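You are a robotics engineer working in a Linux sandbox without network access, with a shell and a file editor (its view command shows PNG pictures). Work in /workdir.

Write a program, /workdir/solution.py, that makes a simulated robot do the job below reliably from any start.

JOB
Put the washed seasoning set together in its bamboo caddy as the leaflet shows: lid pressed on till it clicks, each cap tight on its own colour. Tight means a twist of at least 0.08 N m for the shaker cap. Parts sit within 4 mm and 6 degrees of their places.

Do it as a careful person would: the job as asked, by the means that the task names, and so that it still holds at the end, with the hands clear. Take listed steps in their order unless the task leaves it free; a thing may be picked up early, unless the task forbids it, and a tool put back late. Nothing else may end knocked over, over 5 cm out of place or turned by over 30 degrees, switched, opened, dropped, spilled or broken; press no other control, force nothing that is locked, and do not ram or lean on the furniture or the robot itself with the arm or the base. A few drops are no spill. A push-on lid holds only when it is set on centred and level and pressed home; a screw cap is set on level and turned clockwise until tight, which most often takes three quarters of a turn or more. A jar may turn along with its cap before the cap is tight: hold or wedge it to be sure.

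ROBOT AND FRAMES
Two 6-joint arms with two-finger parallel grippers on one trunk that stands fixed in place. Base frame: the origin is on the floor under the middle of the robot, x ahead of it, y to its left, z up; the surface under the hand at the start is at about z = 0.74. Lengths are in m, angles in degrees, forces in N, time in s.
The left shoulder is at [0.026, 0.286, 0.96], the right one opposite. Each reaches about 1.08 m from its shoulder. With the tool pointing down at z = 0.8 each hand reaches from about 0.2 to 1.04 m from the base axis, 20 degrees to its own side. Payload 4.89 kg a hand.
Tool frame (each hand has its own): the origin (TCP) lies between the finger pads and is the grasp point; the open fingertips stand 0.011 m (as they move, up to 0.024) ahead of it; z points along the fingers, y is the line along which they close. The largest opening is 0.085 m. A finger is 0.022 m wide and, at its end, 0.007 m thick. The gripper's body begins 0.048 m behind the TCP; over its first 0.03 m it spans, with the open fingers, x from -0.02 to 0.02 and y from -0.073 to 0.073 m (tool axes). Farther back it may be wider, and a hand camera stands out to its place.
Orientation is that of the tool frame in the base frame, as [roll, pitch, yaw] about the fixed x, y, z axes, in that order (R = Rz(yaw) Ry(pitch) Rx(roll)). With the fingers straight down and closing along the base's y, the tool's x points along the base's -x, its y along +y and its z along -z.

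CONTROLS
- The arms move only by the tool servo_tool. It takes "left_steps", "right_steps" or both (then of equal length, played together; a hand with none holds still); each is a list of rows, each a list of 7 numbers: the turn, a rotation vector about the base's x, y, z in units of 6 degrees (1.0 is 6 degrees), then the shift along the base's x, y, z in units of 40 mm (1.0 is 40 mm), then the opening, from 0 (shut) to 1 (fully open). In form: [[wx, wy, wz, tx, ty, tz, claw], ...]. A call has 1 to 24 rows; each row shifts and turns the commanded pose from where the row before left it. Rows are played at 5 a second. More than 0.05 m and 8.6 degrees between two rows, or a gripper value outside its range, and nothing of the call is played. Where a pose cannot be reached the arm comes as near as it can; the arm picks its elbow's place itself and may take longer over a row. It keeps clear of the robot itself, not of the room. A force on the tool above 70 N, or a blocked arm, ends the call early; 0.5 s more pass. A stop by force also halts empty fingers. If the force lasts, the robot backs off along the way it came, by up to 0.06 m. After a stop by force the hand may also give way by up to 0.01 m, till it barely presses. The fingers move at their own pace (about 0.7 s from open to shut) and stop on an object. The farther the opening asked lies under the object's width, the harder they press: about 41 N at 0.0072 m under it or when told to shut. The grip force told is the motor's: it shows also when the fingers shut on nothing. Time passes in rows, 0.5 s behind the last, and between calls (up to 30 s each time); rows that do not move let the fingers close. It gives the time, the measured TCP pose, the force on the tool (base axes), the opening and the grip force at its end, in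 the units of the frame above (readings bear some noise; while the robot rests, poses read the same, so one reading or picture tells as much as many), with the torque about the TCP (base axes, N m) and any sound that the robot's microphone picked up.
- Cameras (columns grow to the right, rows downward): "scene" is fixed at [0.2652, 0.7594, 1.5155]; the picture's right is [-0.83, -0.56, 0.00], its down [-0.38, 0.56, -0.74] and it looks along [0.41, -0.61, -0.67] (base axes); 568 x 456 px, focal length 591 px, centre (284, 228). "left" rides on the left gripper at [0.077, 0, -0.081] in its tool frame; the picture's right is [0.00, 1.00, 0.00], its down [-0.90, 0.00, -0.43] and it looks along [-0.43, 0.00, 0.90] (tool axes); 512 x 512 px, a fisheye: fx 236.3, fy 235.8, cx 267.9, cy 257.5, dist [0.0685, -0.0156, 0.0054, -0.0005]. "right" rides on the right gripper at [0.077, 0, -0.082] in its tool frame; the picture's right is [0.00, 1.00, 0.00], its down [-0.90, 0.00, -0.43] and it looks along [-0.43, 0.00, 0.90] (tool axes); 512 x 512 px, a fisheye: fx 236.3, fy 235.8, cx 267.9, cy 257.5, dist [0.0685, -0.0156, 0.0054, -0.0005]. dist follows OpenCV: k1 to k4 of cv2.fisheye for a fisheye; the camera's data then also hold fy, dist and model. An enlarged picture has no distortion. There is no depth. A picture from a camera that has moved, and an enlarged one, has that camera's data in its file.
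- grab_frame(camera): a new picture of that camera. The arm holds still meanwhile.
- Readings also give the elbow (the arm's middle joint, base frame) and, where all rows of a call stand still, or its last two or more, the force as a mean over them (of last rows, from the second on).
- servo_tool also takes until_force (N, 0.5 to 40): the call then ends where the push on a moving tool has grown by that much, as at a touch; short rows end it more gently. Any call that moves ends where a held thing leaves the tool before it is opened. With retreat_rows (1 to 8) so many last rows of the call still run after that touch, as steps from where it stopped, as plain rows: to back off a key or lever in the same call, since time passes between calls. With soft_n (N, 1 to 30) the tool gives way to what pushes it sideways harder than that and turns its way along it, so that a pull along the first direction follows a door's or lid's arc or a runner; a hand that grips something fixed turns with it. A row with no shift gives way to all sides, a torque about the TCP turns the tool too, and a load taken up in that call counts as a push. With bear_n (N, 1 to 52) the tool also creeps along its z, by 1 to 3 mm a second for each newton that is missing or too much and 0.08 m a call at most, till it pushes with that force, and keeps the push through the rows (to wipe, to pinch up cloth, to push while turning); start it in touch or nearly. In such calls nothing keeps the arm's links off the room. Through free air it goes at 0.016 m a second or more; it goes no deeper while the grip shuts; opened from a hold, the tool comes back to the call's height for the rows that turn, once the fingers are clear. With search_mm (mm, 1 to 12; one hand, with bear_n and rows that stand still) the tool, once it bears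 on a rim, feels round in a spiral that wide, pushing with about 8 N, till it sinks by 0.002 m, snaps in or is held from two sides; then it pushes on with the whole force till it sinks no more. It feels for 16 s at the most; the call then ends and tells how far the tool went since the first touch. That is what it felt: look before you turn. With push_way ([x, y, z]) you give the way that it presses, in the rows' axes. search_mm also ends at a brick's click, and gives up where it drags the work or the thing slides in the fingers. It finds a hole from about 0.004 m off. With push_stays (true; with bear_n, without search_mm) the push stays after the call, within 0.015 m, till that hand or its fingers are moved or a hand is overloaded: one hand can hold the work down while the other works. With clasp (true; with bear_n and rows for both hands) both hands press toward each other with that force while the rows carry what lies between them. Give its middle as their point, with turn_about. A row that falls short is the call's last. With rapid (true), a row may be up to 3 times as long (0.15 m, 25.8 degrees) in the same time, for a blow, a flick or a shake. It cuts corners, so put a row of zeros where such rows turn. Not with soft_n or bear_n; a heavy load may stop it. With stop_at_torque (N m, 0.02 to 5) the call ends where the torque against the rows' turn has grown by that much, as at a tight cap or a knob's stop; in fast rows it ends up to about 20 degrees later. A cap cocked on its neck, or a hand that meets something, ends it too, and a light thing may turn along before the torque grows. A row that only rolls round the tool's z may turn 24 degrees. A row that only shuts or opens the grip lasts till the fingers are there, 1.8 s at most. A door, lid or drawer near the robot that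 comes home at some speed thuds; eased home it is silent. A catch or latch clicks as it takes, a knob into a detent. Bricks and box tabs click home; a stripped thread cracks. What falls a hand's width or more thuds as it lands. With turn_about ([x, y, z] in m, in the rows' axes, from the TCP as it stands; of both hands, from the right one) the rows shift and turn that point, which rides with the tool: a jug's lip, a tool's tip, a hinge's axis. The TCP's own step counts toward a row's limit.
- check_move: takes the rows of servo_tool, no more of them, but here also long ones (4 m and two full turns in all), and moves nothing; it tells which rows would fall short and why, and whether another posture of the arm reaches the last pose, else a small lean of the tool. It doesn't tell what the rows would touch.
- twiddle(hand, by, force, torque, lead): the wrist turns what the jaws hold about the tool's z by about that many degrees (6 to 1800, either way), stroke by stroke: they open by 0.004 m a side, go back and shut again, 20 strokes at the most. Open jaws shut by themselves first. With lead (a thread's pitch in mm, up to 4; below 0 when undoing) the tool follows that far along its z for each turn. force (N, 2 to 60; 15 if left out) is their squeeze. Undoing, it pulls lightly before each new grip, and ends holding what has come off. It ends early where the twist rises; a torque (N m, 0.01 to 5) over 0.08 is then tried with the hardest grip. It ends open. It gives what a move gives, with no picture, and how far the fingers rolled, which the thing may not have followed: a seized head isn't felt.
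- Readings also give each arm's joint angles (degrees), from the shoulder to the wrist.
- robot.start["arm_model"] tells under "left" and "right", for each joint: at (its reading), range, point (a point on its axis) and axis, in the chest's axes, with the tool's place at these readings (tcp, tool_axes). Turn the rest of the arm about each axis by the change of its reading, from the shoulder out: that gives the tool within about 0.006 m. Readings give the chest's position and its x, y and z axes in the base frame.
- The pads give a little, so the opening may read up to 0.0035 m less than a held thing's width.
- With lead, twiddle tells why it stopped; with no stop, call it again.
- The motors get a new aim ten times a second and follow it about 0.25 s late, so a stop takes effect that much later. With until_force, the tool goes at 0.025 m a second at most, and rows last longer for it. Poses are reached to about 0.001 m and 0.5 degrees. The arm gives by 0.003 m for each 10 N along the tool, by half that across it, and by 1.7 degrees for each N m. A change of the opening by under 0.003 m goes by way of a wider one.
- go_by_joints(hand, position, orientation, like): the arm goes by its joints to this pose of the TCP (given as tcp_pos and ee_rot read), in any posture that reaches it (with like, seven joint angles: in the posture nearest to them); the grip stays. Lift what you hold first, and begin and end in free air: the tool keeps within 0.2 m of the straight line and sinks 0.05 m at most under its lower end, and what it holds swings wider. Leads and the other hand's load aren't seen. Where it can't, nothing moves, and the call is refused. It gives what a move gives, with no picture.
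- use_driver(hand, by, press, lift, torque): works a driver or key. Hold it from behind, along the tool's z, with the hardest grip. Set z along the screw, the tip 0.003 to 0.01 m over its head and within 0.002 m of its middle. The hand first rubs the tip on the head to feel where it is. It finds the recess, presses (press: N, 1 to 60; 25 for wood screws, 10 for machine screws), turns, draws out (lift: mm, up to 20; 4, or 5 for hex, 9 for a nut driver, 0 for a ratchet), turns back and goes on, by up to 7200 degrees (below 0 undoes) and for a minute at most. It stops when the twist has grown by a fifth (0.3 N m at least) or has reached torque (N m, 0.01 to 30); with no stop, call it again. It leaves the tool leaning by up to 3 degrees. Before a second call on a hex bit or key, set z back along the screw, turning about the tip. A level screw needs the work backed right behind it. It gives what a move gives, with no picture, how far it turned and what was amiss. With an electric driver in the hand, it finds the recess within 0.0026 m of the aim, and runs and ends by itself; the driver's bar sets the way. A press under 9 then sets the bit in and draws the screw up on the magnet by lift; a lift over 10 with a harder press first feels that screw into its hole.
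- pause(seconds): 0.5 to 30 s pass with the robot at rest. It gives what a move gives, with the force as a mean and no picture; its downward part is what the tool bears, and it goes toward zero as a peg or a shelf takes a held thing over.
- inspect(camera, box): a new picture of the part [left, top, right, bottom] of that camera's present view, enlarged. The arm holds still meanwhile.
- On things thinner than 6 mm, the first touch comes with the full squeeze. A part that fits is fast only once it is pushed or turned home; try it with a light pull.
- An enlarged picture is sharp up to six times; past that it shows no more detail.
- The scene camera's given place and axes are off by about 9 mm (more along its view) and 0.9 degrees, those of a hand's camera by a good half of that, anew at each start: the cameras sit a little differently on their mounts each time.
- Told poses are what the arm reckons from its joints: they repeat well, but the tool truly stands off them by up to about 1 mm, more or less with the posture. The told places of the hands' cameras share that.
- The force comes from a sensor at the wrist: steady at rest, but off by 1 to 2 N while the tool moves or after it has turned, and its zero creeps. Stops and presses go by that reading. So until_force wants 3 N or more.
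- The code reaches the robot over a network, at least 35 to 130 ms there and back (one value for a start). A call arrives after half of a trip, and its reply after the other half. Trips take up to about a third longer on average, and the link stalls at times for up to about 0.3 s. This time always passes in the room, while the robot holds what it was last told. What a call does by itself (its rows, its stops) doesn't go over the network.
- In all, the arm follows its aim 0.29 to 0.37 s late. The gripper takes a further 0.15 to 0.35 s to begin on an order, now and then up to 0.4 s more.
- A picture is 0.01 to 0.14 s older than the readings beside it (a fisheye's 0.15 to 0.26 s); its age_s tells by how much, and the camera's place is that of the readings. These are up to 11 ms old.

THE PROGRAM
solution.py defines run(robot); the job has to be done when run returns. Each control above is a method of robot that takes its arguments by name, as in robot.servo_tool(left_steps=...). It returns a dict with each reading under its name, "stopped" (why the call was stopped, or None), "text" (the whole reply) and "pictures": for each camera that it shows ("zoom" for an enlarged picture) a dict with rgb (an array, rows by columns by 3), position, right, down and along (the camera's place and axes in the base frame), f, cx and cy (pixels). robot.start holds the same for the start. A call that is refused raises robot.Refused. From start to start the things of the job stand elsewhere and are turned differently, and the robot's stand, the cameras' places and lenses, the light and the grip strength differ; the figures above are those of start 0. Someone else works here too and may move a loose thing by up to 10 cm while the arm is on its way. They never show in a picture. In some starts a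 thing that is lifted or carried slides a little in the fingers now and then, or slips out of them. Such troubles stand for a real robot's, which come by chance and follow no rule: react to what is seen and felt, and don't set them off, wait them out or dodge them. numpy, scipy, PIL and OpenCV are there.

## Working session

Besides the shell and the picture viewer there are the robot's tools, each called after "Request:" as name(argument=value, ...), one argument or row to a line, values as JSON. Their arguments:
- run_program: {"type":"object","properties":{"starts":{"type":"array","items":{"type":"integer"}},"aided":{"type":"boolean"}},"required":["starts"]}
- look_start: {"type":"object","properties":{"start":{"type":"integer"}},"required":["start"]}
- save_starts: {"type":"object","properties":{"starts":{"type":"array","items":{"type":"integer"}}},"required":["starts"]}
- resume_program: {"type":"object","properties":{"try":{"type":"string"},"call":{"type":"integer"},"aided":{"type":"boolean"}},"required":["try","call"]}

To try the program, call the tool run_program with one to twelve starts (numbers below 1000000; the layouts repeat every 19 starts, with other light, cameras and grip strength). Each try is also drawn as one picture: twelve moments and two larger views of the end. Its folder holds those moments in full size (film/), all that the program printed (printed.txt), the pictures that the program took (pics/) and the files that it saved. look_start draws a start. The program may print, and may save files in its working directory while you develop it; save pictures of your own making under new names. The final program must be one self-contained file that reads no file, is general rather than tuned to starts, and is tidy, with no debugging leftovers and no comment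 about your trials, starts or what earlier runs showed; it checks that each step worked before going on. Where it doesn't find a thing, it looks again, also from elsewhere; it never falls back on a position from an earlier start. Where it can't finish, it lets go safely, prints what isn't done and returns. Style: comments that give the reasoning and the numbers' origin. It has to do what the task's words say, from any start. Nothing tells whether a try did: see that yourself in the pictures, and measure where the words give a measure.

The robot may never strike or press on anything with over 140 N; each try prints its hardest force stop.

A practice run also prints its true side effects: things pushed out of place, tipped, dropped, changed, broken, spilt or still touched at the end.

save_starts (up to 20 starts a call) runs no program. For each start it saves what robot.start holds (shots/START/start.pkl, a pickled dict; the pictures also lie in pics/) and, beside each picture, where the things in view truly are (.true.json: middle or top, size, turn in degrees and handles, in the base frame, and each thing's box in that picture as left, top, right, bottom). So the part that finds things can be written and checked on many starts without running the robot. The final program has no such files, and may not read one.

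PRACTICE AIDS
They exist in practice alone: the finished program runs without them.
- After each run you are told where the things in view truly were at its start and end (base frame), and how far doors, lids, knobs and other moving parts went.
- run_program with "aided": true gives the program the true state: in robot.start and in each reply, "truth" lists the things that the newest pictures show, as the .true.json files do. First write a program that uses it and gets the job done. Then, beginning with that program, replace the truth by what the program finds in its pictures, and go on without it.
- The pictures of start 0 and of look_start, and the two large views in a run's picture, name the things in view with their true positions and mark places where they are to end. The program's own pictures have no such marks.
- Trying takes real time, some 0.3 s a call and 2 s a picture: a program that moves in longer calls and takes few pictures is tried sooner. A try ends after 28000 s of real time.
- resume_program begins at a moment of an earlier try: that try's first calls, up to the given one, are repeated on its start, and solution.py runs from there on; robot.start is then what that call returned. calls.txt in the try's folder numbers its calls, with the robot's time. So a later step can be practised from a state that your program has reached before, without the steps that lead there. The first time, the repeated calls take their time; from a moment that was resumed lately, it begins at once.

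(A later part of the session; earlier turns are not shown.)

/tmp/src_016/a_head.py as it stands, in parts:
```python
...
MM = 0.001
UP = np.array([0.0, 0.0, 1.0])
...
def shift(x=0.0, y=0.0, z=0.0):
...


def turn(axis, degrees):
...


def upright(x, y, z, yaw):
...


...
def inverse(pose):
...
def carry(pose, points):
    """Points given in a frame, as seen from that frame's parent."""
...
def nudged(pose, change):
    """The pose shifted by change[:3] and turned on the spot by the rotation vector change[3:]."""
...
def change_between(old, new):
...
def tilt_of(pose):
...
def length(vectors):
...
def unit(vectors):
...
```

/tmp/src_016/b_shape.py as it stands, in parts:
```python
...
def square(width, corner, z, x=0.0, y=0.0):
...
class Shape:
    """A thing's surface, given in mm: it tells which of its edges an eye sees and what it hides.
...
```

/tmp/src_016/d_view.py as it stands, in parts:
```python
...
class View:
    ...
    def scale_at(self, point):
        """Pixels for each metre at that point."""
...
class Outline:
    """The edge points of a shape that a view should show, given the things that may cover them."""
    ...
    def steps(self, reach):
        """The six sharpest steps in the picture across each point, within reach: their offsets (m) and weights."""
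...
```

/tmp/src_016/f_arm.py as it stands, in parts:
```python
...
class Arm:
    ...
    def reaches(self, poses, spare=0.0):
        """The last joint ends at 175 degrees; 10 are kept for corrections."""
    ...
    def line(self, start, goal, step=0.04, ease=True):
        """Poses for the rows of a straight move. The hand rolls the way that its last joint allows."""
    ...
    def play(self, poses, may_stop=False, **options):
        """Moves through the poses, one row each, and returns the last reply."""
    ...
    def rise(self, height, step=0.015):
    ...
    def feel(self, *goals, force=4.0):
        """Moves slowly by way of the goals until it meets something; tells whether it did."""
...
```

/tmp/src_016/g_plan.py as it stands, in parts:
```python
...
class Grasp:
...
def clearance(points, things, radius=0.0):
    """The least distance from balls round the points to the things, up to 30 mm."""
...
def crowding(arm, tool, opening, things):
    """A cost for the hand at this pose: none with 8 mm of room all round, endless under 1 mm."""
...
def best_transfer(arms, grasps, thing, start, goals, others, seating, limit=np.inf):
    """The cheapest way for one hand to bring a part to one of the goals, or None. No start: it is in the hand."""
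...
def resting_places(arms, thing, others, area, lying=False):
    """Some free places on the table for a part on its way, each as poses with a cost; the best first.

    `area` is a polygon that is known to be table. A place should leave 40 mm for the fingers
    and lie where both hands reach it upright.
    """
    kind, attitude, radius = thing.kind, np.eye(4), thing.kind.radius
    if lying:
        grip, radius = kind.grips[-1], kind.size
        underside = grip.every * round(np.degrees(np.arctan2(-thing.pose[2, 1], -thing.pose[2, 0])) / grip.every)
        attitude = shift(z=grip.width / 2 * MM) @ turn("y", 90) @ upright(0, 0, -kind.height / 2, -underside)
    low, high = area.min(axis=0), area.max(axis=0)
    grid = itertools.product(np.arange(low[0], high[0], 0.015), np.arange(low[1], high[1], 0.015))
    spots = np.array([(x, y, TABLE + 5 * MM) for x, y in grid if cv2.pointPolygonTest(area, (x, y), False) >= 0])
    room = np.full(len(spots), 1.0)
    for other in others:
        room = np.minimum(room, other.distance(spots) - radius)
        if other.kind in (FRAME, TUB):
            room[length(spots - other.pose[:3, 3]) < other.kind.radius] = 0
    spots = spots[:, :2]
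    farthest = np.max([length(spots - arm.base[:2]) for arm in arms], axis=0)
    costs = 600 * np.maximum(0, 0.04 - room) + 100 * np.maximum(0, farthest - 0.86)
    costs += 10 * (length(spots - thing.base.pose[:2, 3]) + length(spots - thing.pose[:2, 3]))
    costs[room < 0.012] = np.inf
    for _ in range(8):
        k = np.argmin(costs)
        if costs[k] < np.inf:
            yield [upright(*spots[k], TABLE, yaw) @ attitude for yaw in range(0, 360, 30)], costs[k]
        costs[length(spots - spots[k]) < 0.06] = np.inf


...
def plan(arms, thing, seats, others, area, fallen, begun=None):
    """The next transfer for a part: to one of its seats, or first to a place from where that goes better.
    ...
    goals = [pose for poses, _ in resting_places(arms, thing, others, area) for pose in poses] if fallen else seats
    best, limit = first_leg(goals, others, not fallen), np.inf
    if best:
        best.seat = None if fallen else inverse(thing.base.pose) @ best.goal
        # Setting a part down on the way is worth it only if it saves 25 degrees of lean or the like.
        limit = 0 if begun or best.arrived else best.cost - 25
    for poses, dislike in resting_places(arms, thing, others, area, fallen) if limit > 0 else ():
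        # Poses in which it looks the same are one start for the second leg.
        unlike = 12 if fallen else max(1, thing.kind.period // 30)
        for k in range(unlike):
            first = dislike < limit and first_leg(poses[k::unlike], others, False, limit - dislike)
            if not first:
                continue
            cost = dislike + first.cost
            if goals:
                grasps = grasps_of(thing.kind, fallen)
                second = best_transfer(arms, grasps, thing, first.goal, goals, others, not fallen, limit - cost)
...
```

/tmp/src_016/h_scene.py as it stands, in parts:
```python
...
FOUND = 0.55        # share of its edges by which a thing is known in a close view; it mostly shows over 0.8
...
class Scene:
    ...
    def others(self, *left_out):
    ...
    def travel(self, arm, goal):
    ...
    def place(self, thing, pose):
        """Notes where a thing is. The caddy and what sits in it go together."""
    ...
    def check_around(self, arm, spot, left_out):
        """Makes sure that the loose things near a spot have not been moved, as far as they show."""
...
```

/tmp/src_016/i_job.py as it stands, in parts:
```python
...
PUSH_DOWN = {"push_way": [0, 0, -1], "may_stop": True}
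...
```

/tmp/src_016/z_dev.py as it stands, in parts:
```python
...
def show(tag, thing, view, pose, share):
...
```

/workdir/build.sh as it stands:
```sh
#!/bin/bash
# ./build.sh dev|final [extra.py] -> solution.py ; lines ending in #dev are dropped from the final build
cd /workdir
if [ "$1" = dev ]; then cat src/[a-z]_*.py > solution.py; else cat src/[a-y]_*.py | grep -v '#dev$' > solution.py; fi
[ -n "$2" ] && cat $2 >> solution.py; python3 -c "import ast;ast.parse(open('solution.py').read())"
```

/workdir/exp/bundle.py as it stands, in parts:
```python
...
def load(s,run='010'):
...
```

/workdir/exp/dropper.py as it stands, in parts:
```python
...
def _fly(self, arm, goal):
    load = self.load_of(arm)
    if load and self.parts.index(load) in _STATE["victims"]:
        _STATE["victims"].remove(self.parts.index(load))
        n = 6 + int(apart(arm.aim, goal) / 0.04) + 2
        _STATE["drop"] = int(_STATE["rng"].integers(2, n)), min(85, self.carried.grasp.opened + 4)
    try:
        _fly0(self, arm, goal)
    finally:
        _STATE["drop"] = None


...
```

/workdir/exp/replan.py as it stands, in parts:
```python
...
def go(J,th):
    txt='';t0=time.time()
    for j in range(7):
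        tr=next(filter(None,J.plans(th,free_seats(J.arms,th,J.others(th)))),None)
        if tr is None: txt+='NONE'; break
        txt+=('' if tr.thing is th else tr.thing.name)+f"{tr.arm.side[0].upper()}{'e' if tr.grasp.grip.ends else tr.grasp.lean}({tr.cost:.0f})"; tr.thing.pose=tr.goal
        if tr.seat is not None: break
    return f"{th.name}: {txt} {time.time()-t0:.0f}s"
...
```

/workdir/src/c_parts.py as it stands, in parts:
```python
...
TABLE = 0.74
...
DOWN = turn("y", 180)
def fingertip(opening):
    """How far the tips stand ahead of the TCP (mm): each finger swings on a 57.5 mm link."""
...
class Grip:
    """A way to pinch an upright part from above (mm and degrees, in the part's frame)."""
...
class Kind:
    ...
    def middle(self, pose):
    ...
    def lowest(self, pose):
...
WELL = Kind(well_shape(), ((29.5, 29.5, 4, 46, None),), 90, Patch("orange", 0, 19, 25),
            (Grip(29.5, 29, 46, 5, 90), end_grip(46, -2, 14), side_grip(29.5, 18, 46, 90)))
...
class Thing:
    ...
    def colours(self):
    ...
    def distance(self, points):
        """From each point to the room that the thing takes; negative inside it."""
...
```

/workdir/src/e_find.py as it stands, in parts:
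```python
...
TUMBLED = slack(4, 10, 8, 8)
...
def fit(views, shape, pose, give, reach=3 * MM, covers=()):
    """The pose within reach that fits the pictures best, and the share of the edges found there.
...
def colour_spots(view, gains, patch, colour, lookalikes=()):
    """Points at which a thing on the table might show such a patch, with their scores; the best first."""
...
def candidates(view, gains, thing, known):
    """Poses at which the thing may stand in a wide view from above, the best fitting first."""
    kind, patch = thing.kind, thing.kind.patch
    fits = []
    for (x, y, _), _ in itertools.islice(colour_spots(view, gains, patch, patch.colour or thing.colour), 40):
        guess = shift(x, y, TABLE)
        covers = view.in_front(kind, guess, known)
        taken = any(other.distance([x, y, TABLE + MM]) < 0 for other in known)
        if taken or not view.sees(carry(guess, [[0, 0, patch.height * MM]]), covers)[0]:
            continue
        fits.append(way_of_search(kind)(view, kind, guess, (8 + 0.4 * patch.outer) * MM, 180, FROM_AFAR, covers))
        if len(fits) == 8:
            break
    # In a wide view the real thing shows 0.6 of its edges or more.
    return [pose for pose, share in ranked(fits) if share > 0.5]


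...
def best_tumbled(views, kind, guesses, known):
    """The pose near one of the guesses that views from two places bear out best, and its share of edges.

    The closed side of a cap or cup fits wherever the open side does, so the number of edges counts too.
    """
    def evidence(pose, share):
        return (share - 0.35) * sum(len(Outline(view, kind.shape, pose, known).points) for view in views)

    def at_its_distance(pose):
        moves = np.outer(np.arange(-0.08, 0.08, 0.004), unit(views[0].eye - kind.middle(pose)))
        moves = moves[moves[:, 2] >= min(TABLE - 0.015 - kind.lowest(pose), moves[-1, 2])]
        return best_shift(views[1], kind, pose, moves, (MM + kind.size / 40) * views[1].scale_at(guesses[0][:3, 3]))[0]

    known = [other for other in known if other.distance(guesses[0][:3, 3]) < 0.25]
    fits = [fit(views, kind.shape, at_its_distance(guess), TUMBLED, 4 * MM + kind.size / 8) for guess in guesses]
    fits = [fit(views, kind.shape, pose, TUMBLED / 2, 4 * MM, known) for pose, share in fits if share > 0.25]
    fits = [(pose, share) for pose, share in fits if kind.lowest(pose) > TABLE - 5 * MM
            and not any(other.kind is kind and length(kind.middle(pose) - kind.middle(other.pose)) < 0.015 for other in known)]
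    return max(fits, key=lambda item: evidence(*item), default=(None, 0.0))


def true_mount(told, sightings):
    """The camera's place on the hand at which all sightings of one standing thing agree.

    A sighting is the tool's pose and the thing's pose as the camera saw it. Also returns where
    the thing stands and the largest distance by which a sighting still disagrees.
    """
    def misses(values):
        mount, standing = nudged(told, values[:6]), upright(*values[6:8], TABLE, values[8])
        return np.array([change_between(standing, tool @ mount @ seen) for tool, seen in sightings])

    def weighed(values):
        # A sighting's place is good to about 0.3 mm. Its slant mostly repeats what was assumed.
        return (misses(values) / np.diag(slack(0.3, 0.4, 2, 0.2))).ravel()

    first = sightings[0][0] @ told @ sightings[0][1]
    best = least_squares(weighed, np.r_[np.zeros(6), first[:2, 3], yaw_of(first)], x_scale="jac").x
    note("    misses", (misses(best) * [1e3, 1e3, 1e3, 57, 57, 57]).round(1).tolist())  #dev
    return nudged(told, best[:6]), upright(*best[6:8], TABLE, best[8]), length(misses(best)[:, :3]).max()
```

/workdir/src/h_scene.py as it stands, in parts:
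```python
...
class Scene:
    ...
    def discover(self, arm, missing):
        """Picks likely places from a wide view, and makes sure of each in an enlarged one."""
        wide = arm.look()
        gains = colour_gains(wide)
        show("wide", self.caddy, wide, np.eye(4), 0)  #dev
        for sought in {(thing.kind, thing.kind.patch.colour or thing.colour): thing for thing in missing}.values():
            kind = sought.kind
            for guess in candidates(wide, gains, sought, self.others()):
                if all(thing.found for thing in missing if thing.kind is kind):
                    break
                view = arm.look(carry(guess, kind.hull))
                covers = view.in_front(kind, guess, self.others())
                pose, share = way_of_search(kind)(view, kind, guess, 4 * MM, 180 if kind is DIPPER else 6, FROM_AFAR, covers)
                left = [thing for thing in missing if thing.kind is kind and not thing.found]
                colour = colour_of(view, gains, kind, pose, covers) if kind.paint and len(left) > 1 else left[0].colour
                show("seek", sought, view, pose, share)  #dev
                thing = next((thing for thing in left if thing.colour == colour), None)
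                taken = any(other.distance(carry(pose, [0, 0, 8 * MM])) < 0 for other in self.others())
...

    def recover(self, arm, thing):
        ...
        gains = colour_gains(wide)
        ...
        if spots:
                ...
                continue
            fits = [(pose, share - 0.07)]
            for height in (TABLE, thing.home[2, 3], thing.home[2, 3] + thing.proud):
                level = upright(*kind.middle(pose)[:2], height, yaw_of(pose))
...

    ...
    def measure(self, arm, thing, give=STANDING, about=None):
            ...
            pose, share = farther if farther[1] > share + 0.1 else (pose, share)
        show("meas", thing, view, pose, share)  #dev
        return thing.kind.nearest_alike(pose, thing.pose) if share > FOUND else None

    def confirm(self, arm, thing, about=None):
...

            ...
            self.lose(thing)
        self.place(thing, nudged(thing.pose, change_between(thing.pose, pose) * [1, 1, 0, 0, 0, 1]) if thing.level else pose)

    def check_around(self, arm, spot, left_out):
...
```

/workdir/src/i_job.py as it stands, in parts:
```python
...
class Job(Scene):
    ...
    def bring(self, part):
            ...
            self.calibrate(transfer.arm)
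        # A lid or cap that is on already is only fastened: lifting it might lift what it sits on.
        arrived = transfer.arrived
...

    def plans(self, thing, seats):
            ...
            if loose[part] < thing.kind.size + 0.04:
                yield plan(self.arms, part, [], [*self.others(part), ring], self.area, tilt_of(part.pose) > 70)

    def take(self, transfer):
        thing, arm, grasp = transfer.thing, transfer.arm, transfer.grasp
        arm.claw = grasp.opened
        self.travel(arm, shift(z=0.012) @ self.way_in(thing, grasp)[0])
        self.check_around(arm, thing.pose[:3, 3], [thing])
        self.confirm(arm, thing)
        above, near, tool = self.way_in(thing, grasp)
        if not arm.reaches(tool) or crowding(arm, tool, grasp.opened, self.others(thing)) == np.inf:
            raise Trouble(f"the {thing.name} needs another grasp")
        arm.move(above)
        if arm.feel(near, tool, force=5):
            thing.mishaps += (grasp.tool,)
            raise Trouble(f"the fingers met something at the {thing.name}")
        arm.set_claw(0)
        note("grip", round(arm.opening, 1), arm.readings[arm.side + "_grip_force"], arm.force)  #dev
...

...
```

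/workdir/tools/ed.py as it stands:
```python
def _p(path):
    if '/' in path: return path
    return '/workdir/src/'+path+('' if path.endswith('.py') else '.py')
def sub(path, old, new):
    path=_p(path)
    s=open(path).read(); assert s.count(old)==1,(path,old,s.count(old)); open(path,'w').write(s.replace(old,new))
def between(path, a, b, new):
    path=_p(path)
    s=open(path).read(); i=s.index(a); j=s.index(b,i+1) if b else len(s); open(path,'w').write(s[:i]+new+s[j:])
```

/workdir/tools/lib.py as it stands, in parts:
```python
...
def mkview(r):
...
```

View /workdir/v/a.png

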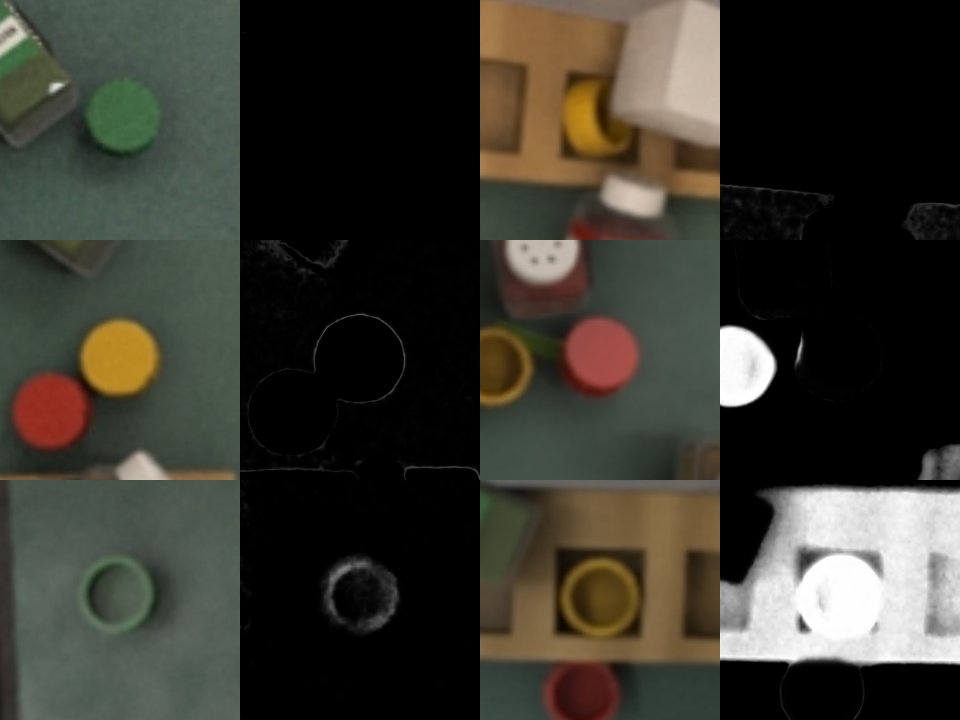

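```bash
cd /workdir; export OMP_NUM_THREADS=1 OPENBLAS_NUM_THREADS=1; python3 - <<'E'
exec(open('tools/ed.py').read())
between('e_find','''    known = [other for other in known if other.distance(guesses[0]''','def true_mount','''    def possible(pose):
        """It has to rest on something, and must not be a known part of the same kind."""
        height, points = kind.lowest(pose) - TABLE, carry(pose, kind.shape.points)
        borne = height < 5 * MM or any(other.distance(points).min() < 8 * MM for other in known)
        twin = any(other.kind is kind and length(kind.middle(pose) - kind.middle(other.pose)) < 0.015 for other in known)
        return height > -5 * MM and borne and not twin

    known = [other for other in known if other.distance(guesses[0][:3, 3]) < 0.25]
    fits = [fit(views, kind.shape, at_its_distance(guess), TUMBLED, 4 * MM + kind.size / 8) for guess in guesses]
    fits = [fit(views, kind.shape, pose, TUMBLED / 2, 4 * MM, known) for pose, share in fits if share > 0.25]
    return max((item for item in fits if possible(item[0])), key=lambda item: evidence(*item), default=(None, 0.0))


WELL_CHAMFER = Shape(marks=[square(25.2, 1.5, 46)], spacing=1)
END_OVER_END = shift(z=WELL.height) @ DOWN


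def true_ends(view, pose):
    """The well's pose, with its ends swapped if a close view says so. Only its top has a chamfer."""
    for guess, other in itertools.permutations([pose, pose @ END_OVER_END]):
        if guess[:3, 2] @ unit(view.eye - carry(guess, [0, 0, WELL.height])) > 0.3:
            offsets, weights = Outline(view, WELL_CHAMFER, guess).steps(0.3 * MM)
            if len(offsets) > 40:
                # Two thirds of the chamfer's edge show, or more; on the other end next to nothing does.
                shown = np.any((np.abs(offsets) < 0.35 * MM) & (weights > 0.2), axis=1)
                return guess if shown.mean() > 0.3 else other
    return pose


''')
sub('h_scene','''            fits = [(pose, share - 0.07)]
''','''            if kind is WELL and tilt_of(pose) > 90:
                pose = pose @ END_OVER_END      # from afar its ends look alike
            fits = [(pose, share - 0.07)]
''')
sub('h_scene','''        show("meas", thing, view, pose, share)  #dev
''','''        if thing.kind is WELL and not thing.seated and share > FOUND and view.scale_at(pose[:3, 3]) > 5 / MM:
            pose = true_ends(view, pose)
        show("meas", thing, view, pose, share)  #dev
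''')
sub('h_scene','{(thing.kind, thing.kind.patch.colour or thing.colour): thing','{(thing.kind, thing.colours[-1]): thing')
sub('e_find','colour_spots(view, gains, patch, patch.colour or thing.colour), 40)','colour_spots(view, gains, patch, thing.colours[-1]), 40)')
E
cat > exp/wellend.py <<'E'
exec(open('/workdir/tools/lib.py').read())
W=pickle.load(open('/tmp/wells.pkl','rb'))
for n,i,r in W:
    v=mkview(r); p=r['pose']; sc=v.scale_at(p[:3,3])*MM
    off,w=Outline(v,WELL_CHAMFER,p).steps(0.3*MM)
    print(i,'z%.0f s%.1f n%d %.2f'%((p[2,3]-TABLE)/MM,sc,len(off),np.any((abs(off)<0.35*MM)&(w>0.2),axis=1).mean() if len(off) else -1),'' if np.allclose(true_ends(v,p),p) else 'FLIP',end='|')
E
python3 exp/wellend.py 2>&1 | tail -3
```

```text
numpy/_core/_methods.py:144: RuntimeWarning: invalid value encountered in scalar divide
  ret = ret.dtype.type(ret / rcount)
49 z0 s7.3 n104 0.96 |52 z12 s6.9 n104 0.99 |46 z0 s7.4 n104 0.98 |50 z13 s7.0 n104 0.97 |44 z0 s7.6 n104 0.77 |47 z13 s7.2 n104 0.81 |47 z0 s7.1 n104 0.76 |50 z13 s6.7 n104 0.82 |49 z0 s7.5 n104 0.79 |52 z13 s7.1 n104 0.90 |45 z0 s7.7 n104 0.88 |49 z13 s7.1 n104 0.74 |45 z0 s7.4 n104 0.67 |49 z13 s7.1 n104 0.75 |50 z0 s7.6 n104 1.00 |53 z12 s7.2 n104 1.00 |57 z0 s7.4 n104 0.96 |61 z13 s7.0 n104 1.00 |50 z0 s7.2 n104 0.83 |53 z13 s6.7 n104 0.68 |43 z0 s7.4 n104 0.70 |47 z12 s7.4 n104 0.83 |49 z0 s7.1 n104 0.68 |53 z12 s6.7 n104 0.89 |45 z0 s7.2 n104 0.89 |48 z12 s6.8 n104 0.98 |45 z0 s7.6 n104 0.98 |49 z12 s7.2 n104 0.89 |45 z0 s7.3 n104 0.85 |48 z12 s6.8 n104 0.99 |46 z0 s7.5 n104 0.99 |50 z12 s7.1 n104 0.98 |57 z0 s7.0 n104 0.92 |61 z13 s6.7 n104 0.82 |41 z0 s7.5 n104 0.86 |44 z13 s7.5 n104 0.85 |47 z0 s7.5 n104 0.91 |50 z12 s7.2 n104 1.00 |48 z0 s7.3 n104 0.88 |51 z12 s6.9 n104 0.93 |47 z0 s7.3 n104 0.87 |50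 z12 s6.9 n104 0.63 |65 z0 s7.3 n104 0.94 |44 z0 s7.6 n104 1.00 |47 z13 s7.4 n104 0.97 |44 z0 s7.0 n104 0.85 |48 z13 s6.6 n104 0.61 |43 z0 s7.4 n104 0.90 |46 z13 s7.1 n104 0.98 |47 z0 s7.3 n104 0.99 |50 z13 s6.8 n104 0.94 |53 z0 s7.3 n104 0.93 |56 z12 s6.9 n104 0.84 |42 z1 s7.5 n104 0.95 |46 z12 s7.2 n104 0.89 |43 z0 s7.7 n104 0.99 |47 z13 s7.2 n104 0.98 |43 z0 s7.6 n104 0.89 |45 z0 s7.3 n104 0.96 |42 z0 s7.3 n104 0.78 |51 z0 s7.5 n104 0.84 |55 z12 s7.1 n104 1.00 |48 z0 s7.5 n104 0.99 |51 z12 s7.1 n104 0.89 |47 z0 s7.5 n104 0.85 |46 z0 s7.3 n104 0.99 |50 z25 s8.2 n0 -1.00 FLIP|52 z15 s8.2 n0 -1.00 |53 z14 s7.4 n58 1.00 |55 z0 s7.2 n104 0.00 FLIP|56 z0 s7.3 n104 0.00 FLIP|59 z12 s6.9 n104 0.00 FLIP|46 z0 s7.4 n104 0.99 |49 z13 s7.2 n104 1.00 |42 z0 s7.5 n104 0.89 |45 z13 s7.2 n104 0.89 |
```

```bash
cd /workdir; export OMP_NUM_THREADS=1 OPENBLAS_NUM_THREADS=1; python3 - <<'E'
exec(open('tools/ed.py').read())
sub('h_scene','''        self.place(thing, nudged(thing.pose, change_between(thing.pose, pose) * [1, 1, 0, 0, 0, 1]) if thing.level else pose)
''','''        if thing.level and tilt_of(pose) < 90:
            pose = nudged(thing.pose, change_between(thing.pose, pose) * [1, 1, 0, 0, 0, 1])
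        self.place(thing, pose)
''')
sub('i_job','''        if not arm.reaches(tool) or crowding(arm, tool, grasp.opened, self.others(thing)) == np.inf:
''','''        turned = length(change_between(arm.aim, tool)[3:]) > np.radians(25)
        if turned or not arm.reaches(tool) or crowding(arm, tool, grasp.opened, self.others(thing)) == np.inf:
''')
sub('g_plan','''    kind, attitude, radius = thing.kind, np.eye(4), thing.kind.radius
''','''    kind, attitudes, radius = thing.kind, [np.eye(4)], thing.kind.radius
''')
sub('g_plan','''        attitude = shift(z=grip.width / 2 * MM) @ turn("y", 90) @ upright(0, 0, -kind.height / 2, -underside)
''','''        # A part that stands on its head can be laid on any side.
        attitudes = [shift(z=grip.width / 2 * MM) @ turn("y", 90) @ upright(0, 0, -kind.height / 2, -side)
                     for side in (range(0, 360, 90) if tilt_of(thing.pose) > 135 else [underside])]
''')
sub('g_plan','''            yield [upright(*spots[k], TABLE, yaw) @ attitude for yaw in range(0, 360, 30)], costs[k]
''','''            yield [upright(*spots[k], TABLE, yaw) @ each for each in attitudes for yaw in range(0, 360, 30)], costs[k]
''')
sub('g_plan','unlike = 12 if fallen else','unlike = len(poses) if fallen else')
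open('src/g_plan.py','a').write('''

DRAG = Grip(0, 0, 0, 0, 360, seating=False)


def plan_drag(arms, thing, others, area):
    """For a part that no grip gets at: shut fingertips on its top slide it to where there is more room or reach."""
    points, middle = carry(thing.pose, thing.kind.shape.points), thing.kind.middle(thing.pose)
    plumb = np.linspace(middle + thing.kind.size * UP, middle, 40)
    top = plumb[np.argmax(thing.distance(plumb) < MM)]
    grasps = [Grasp(DRAG, lean, inverse(thing.pose) @ upright(*top, yaw) @ turn("y", lean) @ shift(z=fingertip(0) * MM) @ DOWN)
              for yaw in range(0, 360, 30) for lean in range(-45, 46, 15)]
    centre = area.mean(axis=0)

    def rooms(move):
        return np.array([clearance(points + move, [other]) for other in others])

    def worth(move):
        spot = (middle + move)[:2]
        too_far = max(0.0, min(length(spot - arm.base[:2]) for arm in arms) - 0.8)
        astray = max(0.0, -cv2.pointPolygonTest(area, tuple(spot), True))
        return rooms(move).sum() - 0.3 * too_far - astray - 0.05 * length(spot - centre)

    moves = [carry(turn("z", way), [far, 0, 0]) for way in range(0, 360, 20) for far in (0.015, 0.03, 0.05)]
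    for move in sorted(moves, key=worth, reverse=True):
        if worth(move) < worth(0) + 3 * MM:
            break
        if all(np.all(rooms(share * move) > np.minimum(rooms(0), 5 * MM) - MM) for share in (0.3, 0.6, 1)):
            transfer = best_transfer(arms, grasps, thing, thing.pose, [shift(*move) @ thing.pose], others, False)
            if transfer:
                return transfer
    return None
''')
sub('i_job','''                yield plan(self.arms, part, [], [*self.others(part), ring], self.area, tilt_of(part.pose) > 70)
''','''                yield plan(self.arms, part, [], [*self.others(part), ring], self.area, tilt_of(part.pose) > 70)
        yield plan_drag(self.arms, thing, self.others(thing), self.area)

    def drag(self, transfer):
        """Slides a part along under the fingertips. With 3 N they grip it, but slip if it meets something."""
        thing, arm = transfer.thing, transfer.arm
        tool, move = thing.pose @ transfer.grasp.tool, transfer.goal @ inverse(thing.pose)
        arm.claw = 0
        self.travel(arm, shift(z=0.03) @ tool)
        self.check_around(arm, thing.pose[:3, 3], [thing])
        thing.found, thing.pose = False, transfer.goal
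        if arm.feel(shift(z=-0.012) @ tool):
            arm.play([arm.aim] * 3 + arm.line(arm.aim, move @ arm.aim, 3 * MM), bear_n=3, **PUSH_DOWN)
            arm.aim = arm.pose
        arm.rise(0.03)
''')
sub('i_job','''        # A lid or cap that is on already''','''        if transfer.grasp.grip is DRAG:
            return self.drag(transfer)
        # A lid or cap that is on already''')
E
sed -i "s/{'e' if tr.grasp.grip.ends else tr.grasp.lean}/{'e' if tr.grasp.grip.ends else 'drag' if tr.grasp.grip is DRAG else tr.grasp.lean}/" exp/replan.py exp/dropplan.py; (time python3 exp/replan.py 016:914 016:911:108 016:916 016:910) 2>&1 | grep -v "^$\|user\|sys"; time python3 exp/tumble.py
```

```text
016:914 dipper well: L-130(54)R50(55)L0(0) 9s
016:911:108 dipper well: L140(57)L50(52)L0(1) 8s
016:916 dipper: Rdrag(2)R-90(5)R-40(52)R0(13) 58s
016:910 dipper well: Ldrag(0)Re(40)L50(53)L0(1) 27s
real	1m42.954s
Still running in the background as job /tmp/bash_jobs.1000/54d1b8ae8677 (pid 6009).
```

```bash
cd /workdir; tail -10 /tmp/bash_jobs.1000/54d1b8ae8677/stdout; python3 tools/names.py; sed -i 's/int(_STATE\["rng"\].integers(2, n))/int(_STATE["rng"].integers(3, min(n, 12)))/' exp/dropper.py; sed -i 's/w = np.array(.*/w = np.array([1.5, 2.5, 1, 1, 1, 1, 3, 1, 1, 2, 2, 2, 1.5, 1.5, 1.5])/' exp/dropper.py; ./build.sh dev exp/dropper.py; cp -r src /tmp/src_017
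```

```text
real	1m42.954s
tub t14 0.85
well t13 0.99 0.99
cup t39 0.98 0.90 0.91 0.80 0.83 0.93 0.97 0.86 0.74 0.95 0.95
dipper$ t39 0.91 0.77 0.88 0.81 0.90
frame t15 0.90 0.92 0.95 0.90 0.96 0.89 0.98 0.96 0.95
lid t13 0.87 [X38(32>129) 0.38 rNone [0, 6, 1] b0.09] 0.97 0.97 0.96 0.89
shaker t14 0.85 0.87 0.84 0.86 0.78 0.84 0.77 0.83 0.87 0.86 0.81 0.75 0.83 0.90 0.87 0.72 0.87 0.82 0.88 0.92
cap t4 0.98 0.85 0.97 0.93 0.68 0.89 0.74 0.86 0.85 0.94 0.97 0.95 0.92 0.59 0.69 0.89 0.73 0.96 [X136(0>8) 0.81 r0 [-1, 1, 3] b0.12] 0.98 0.94 0.97 0.62
75 77
undefined set() unused set()
unused defs []
```

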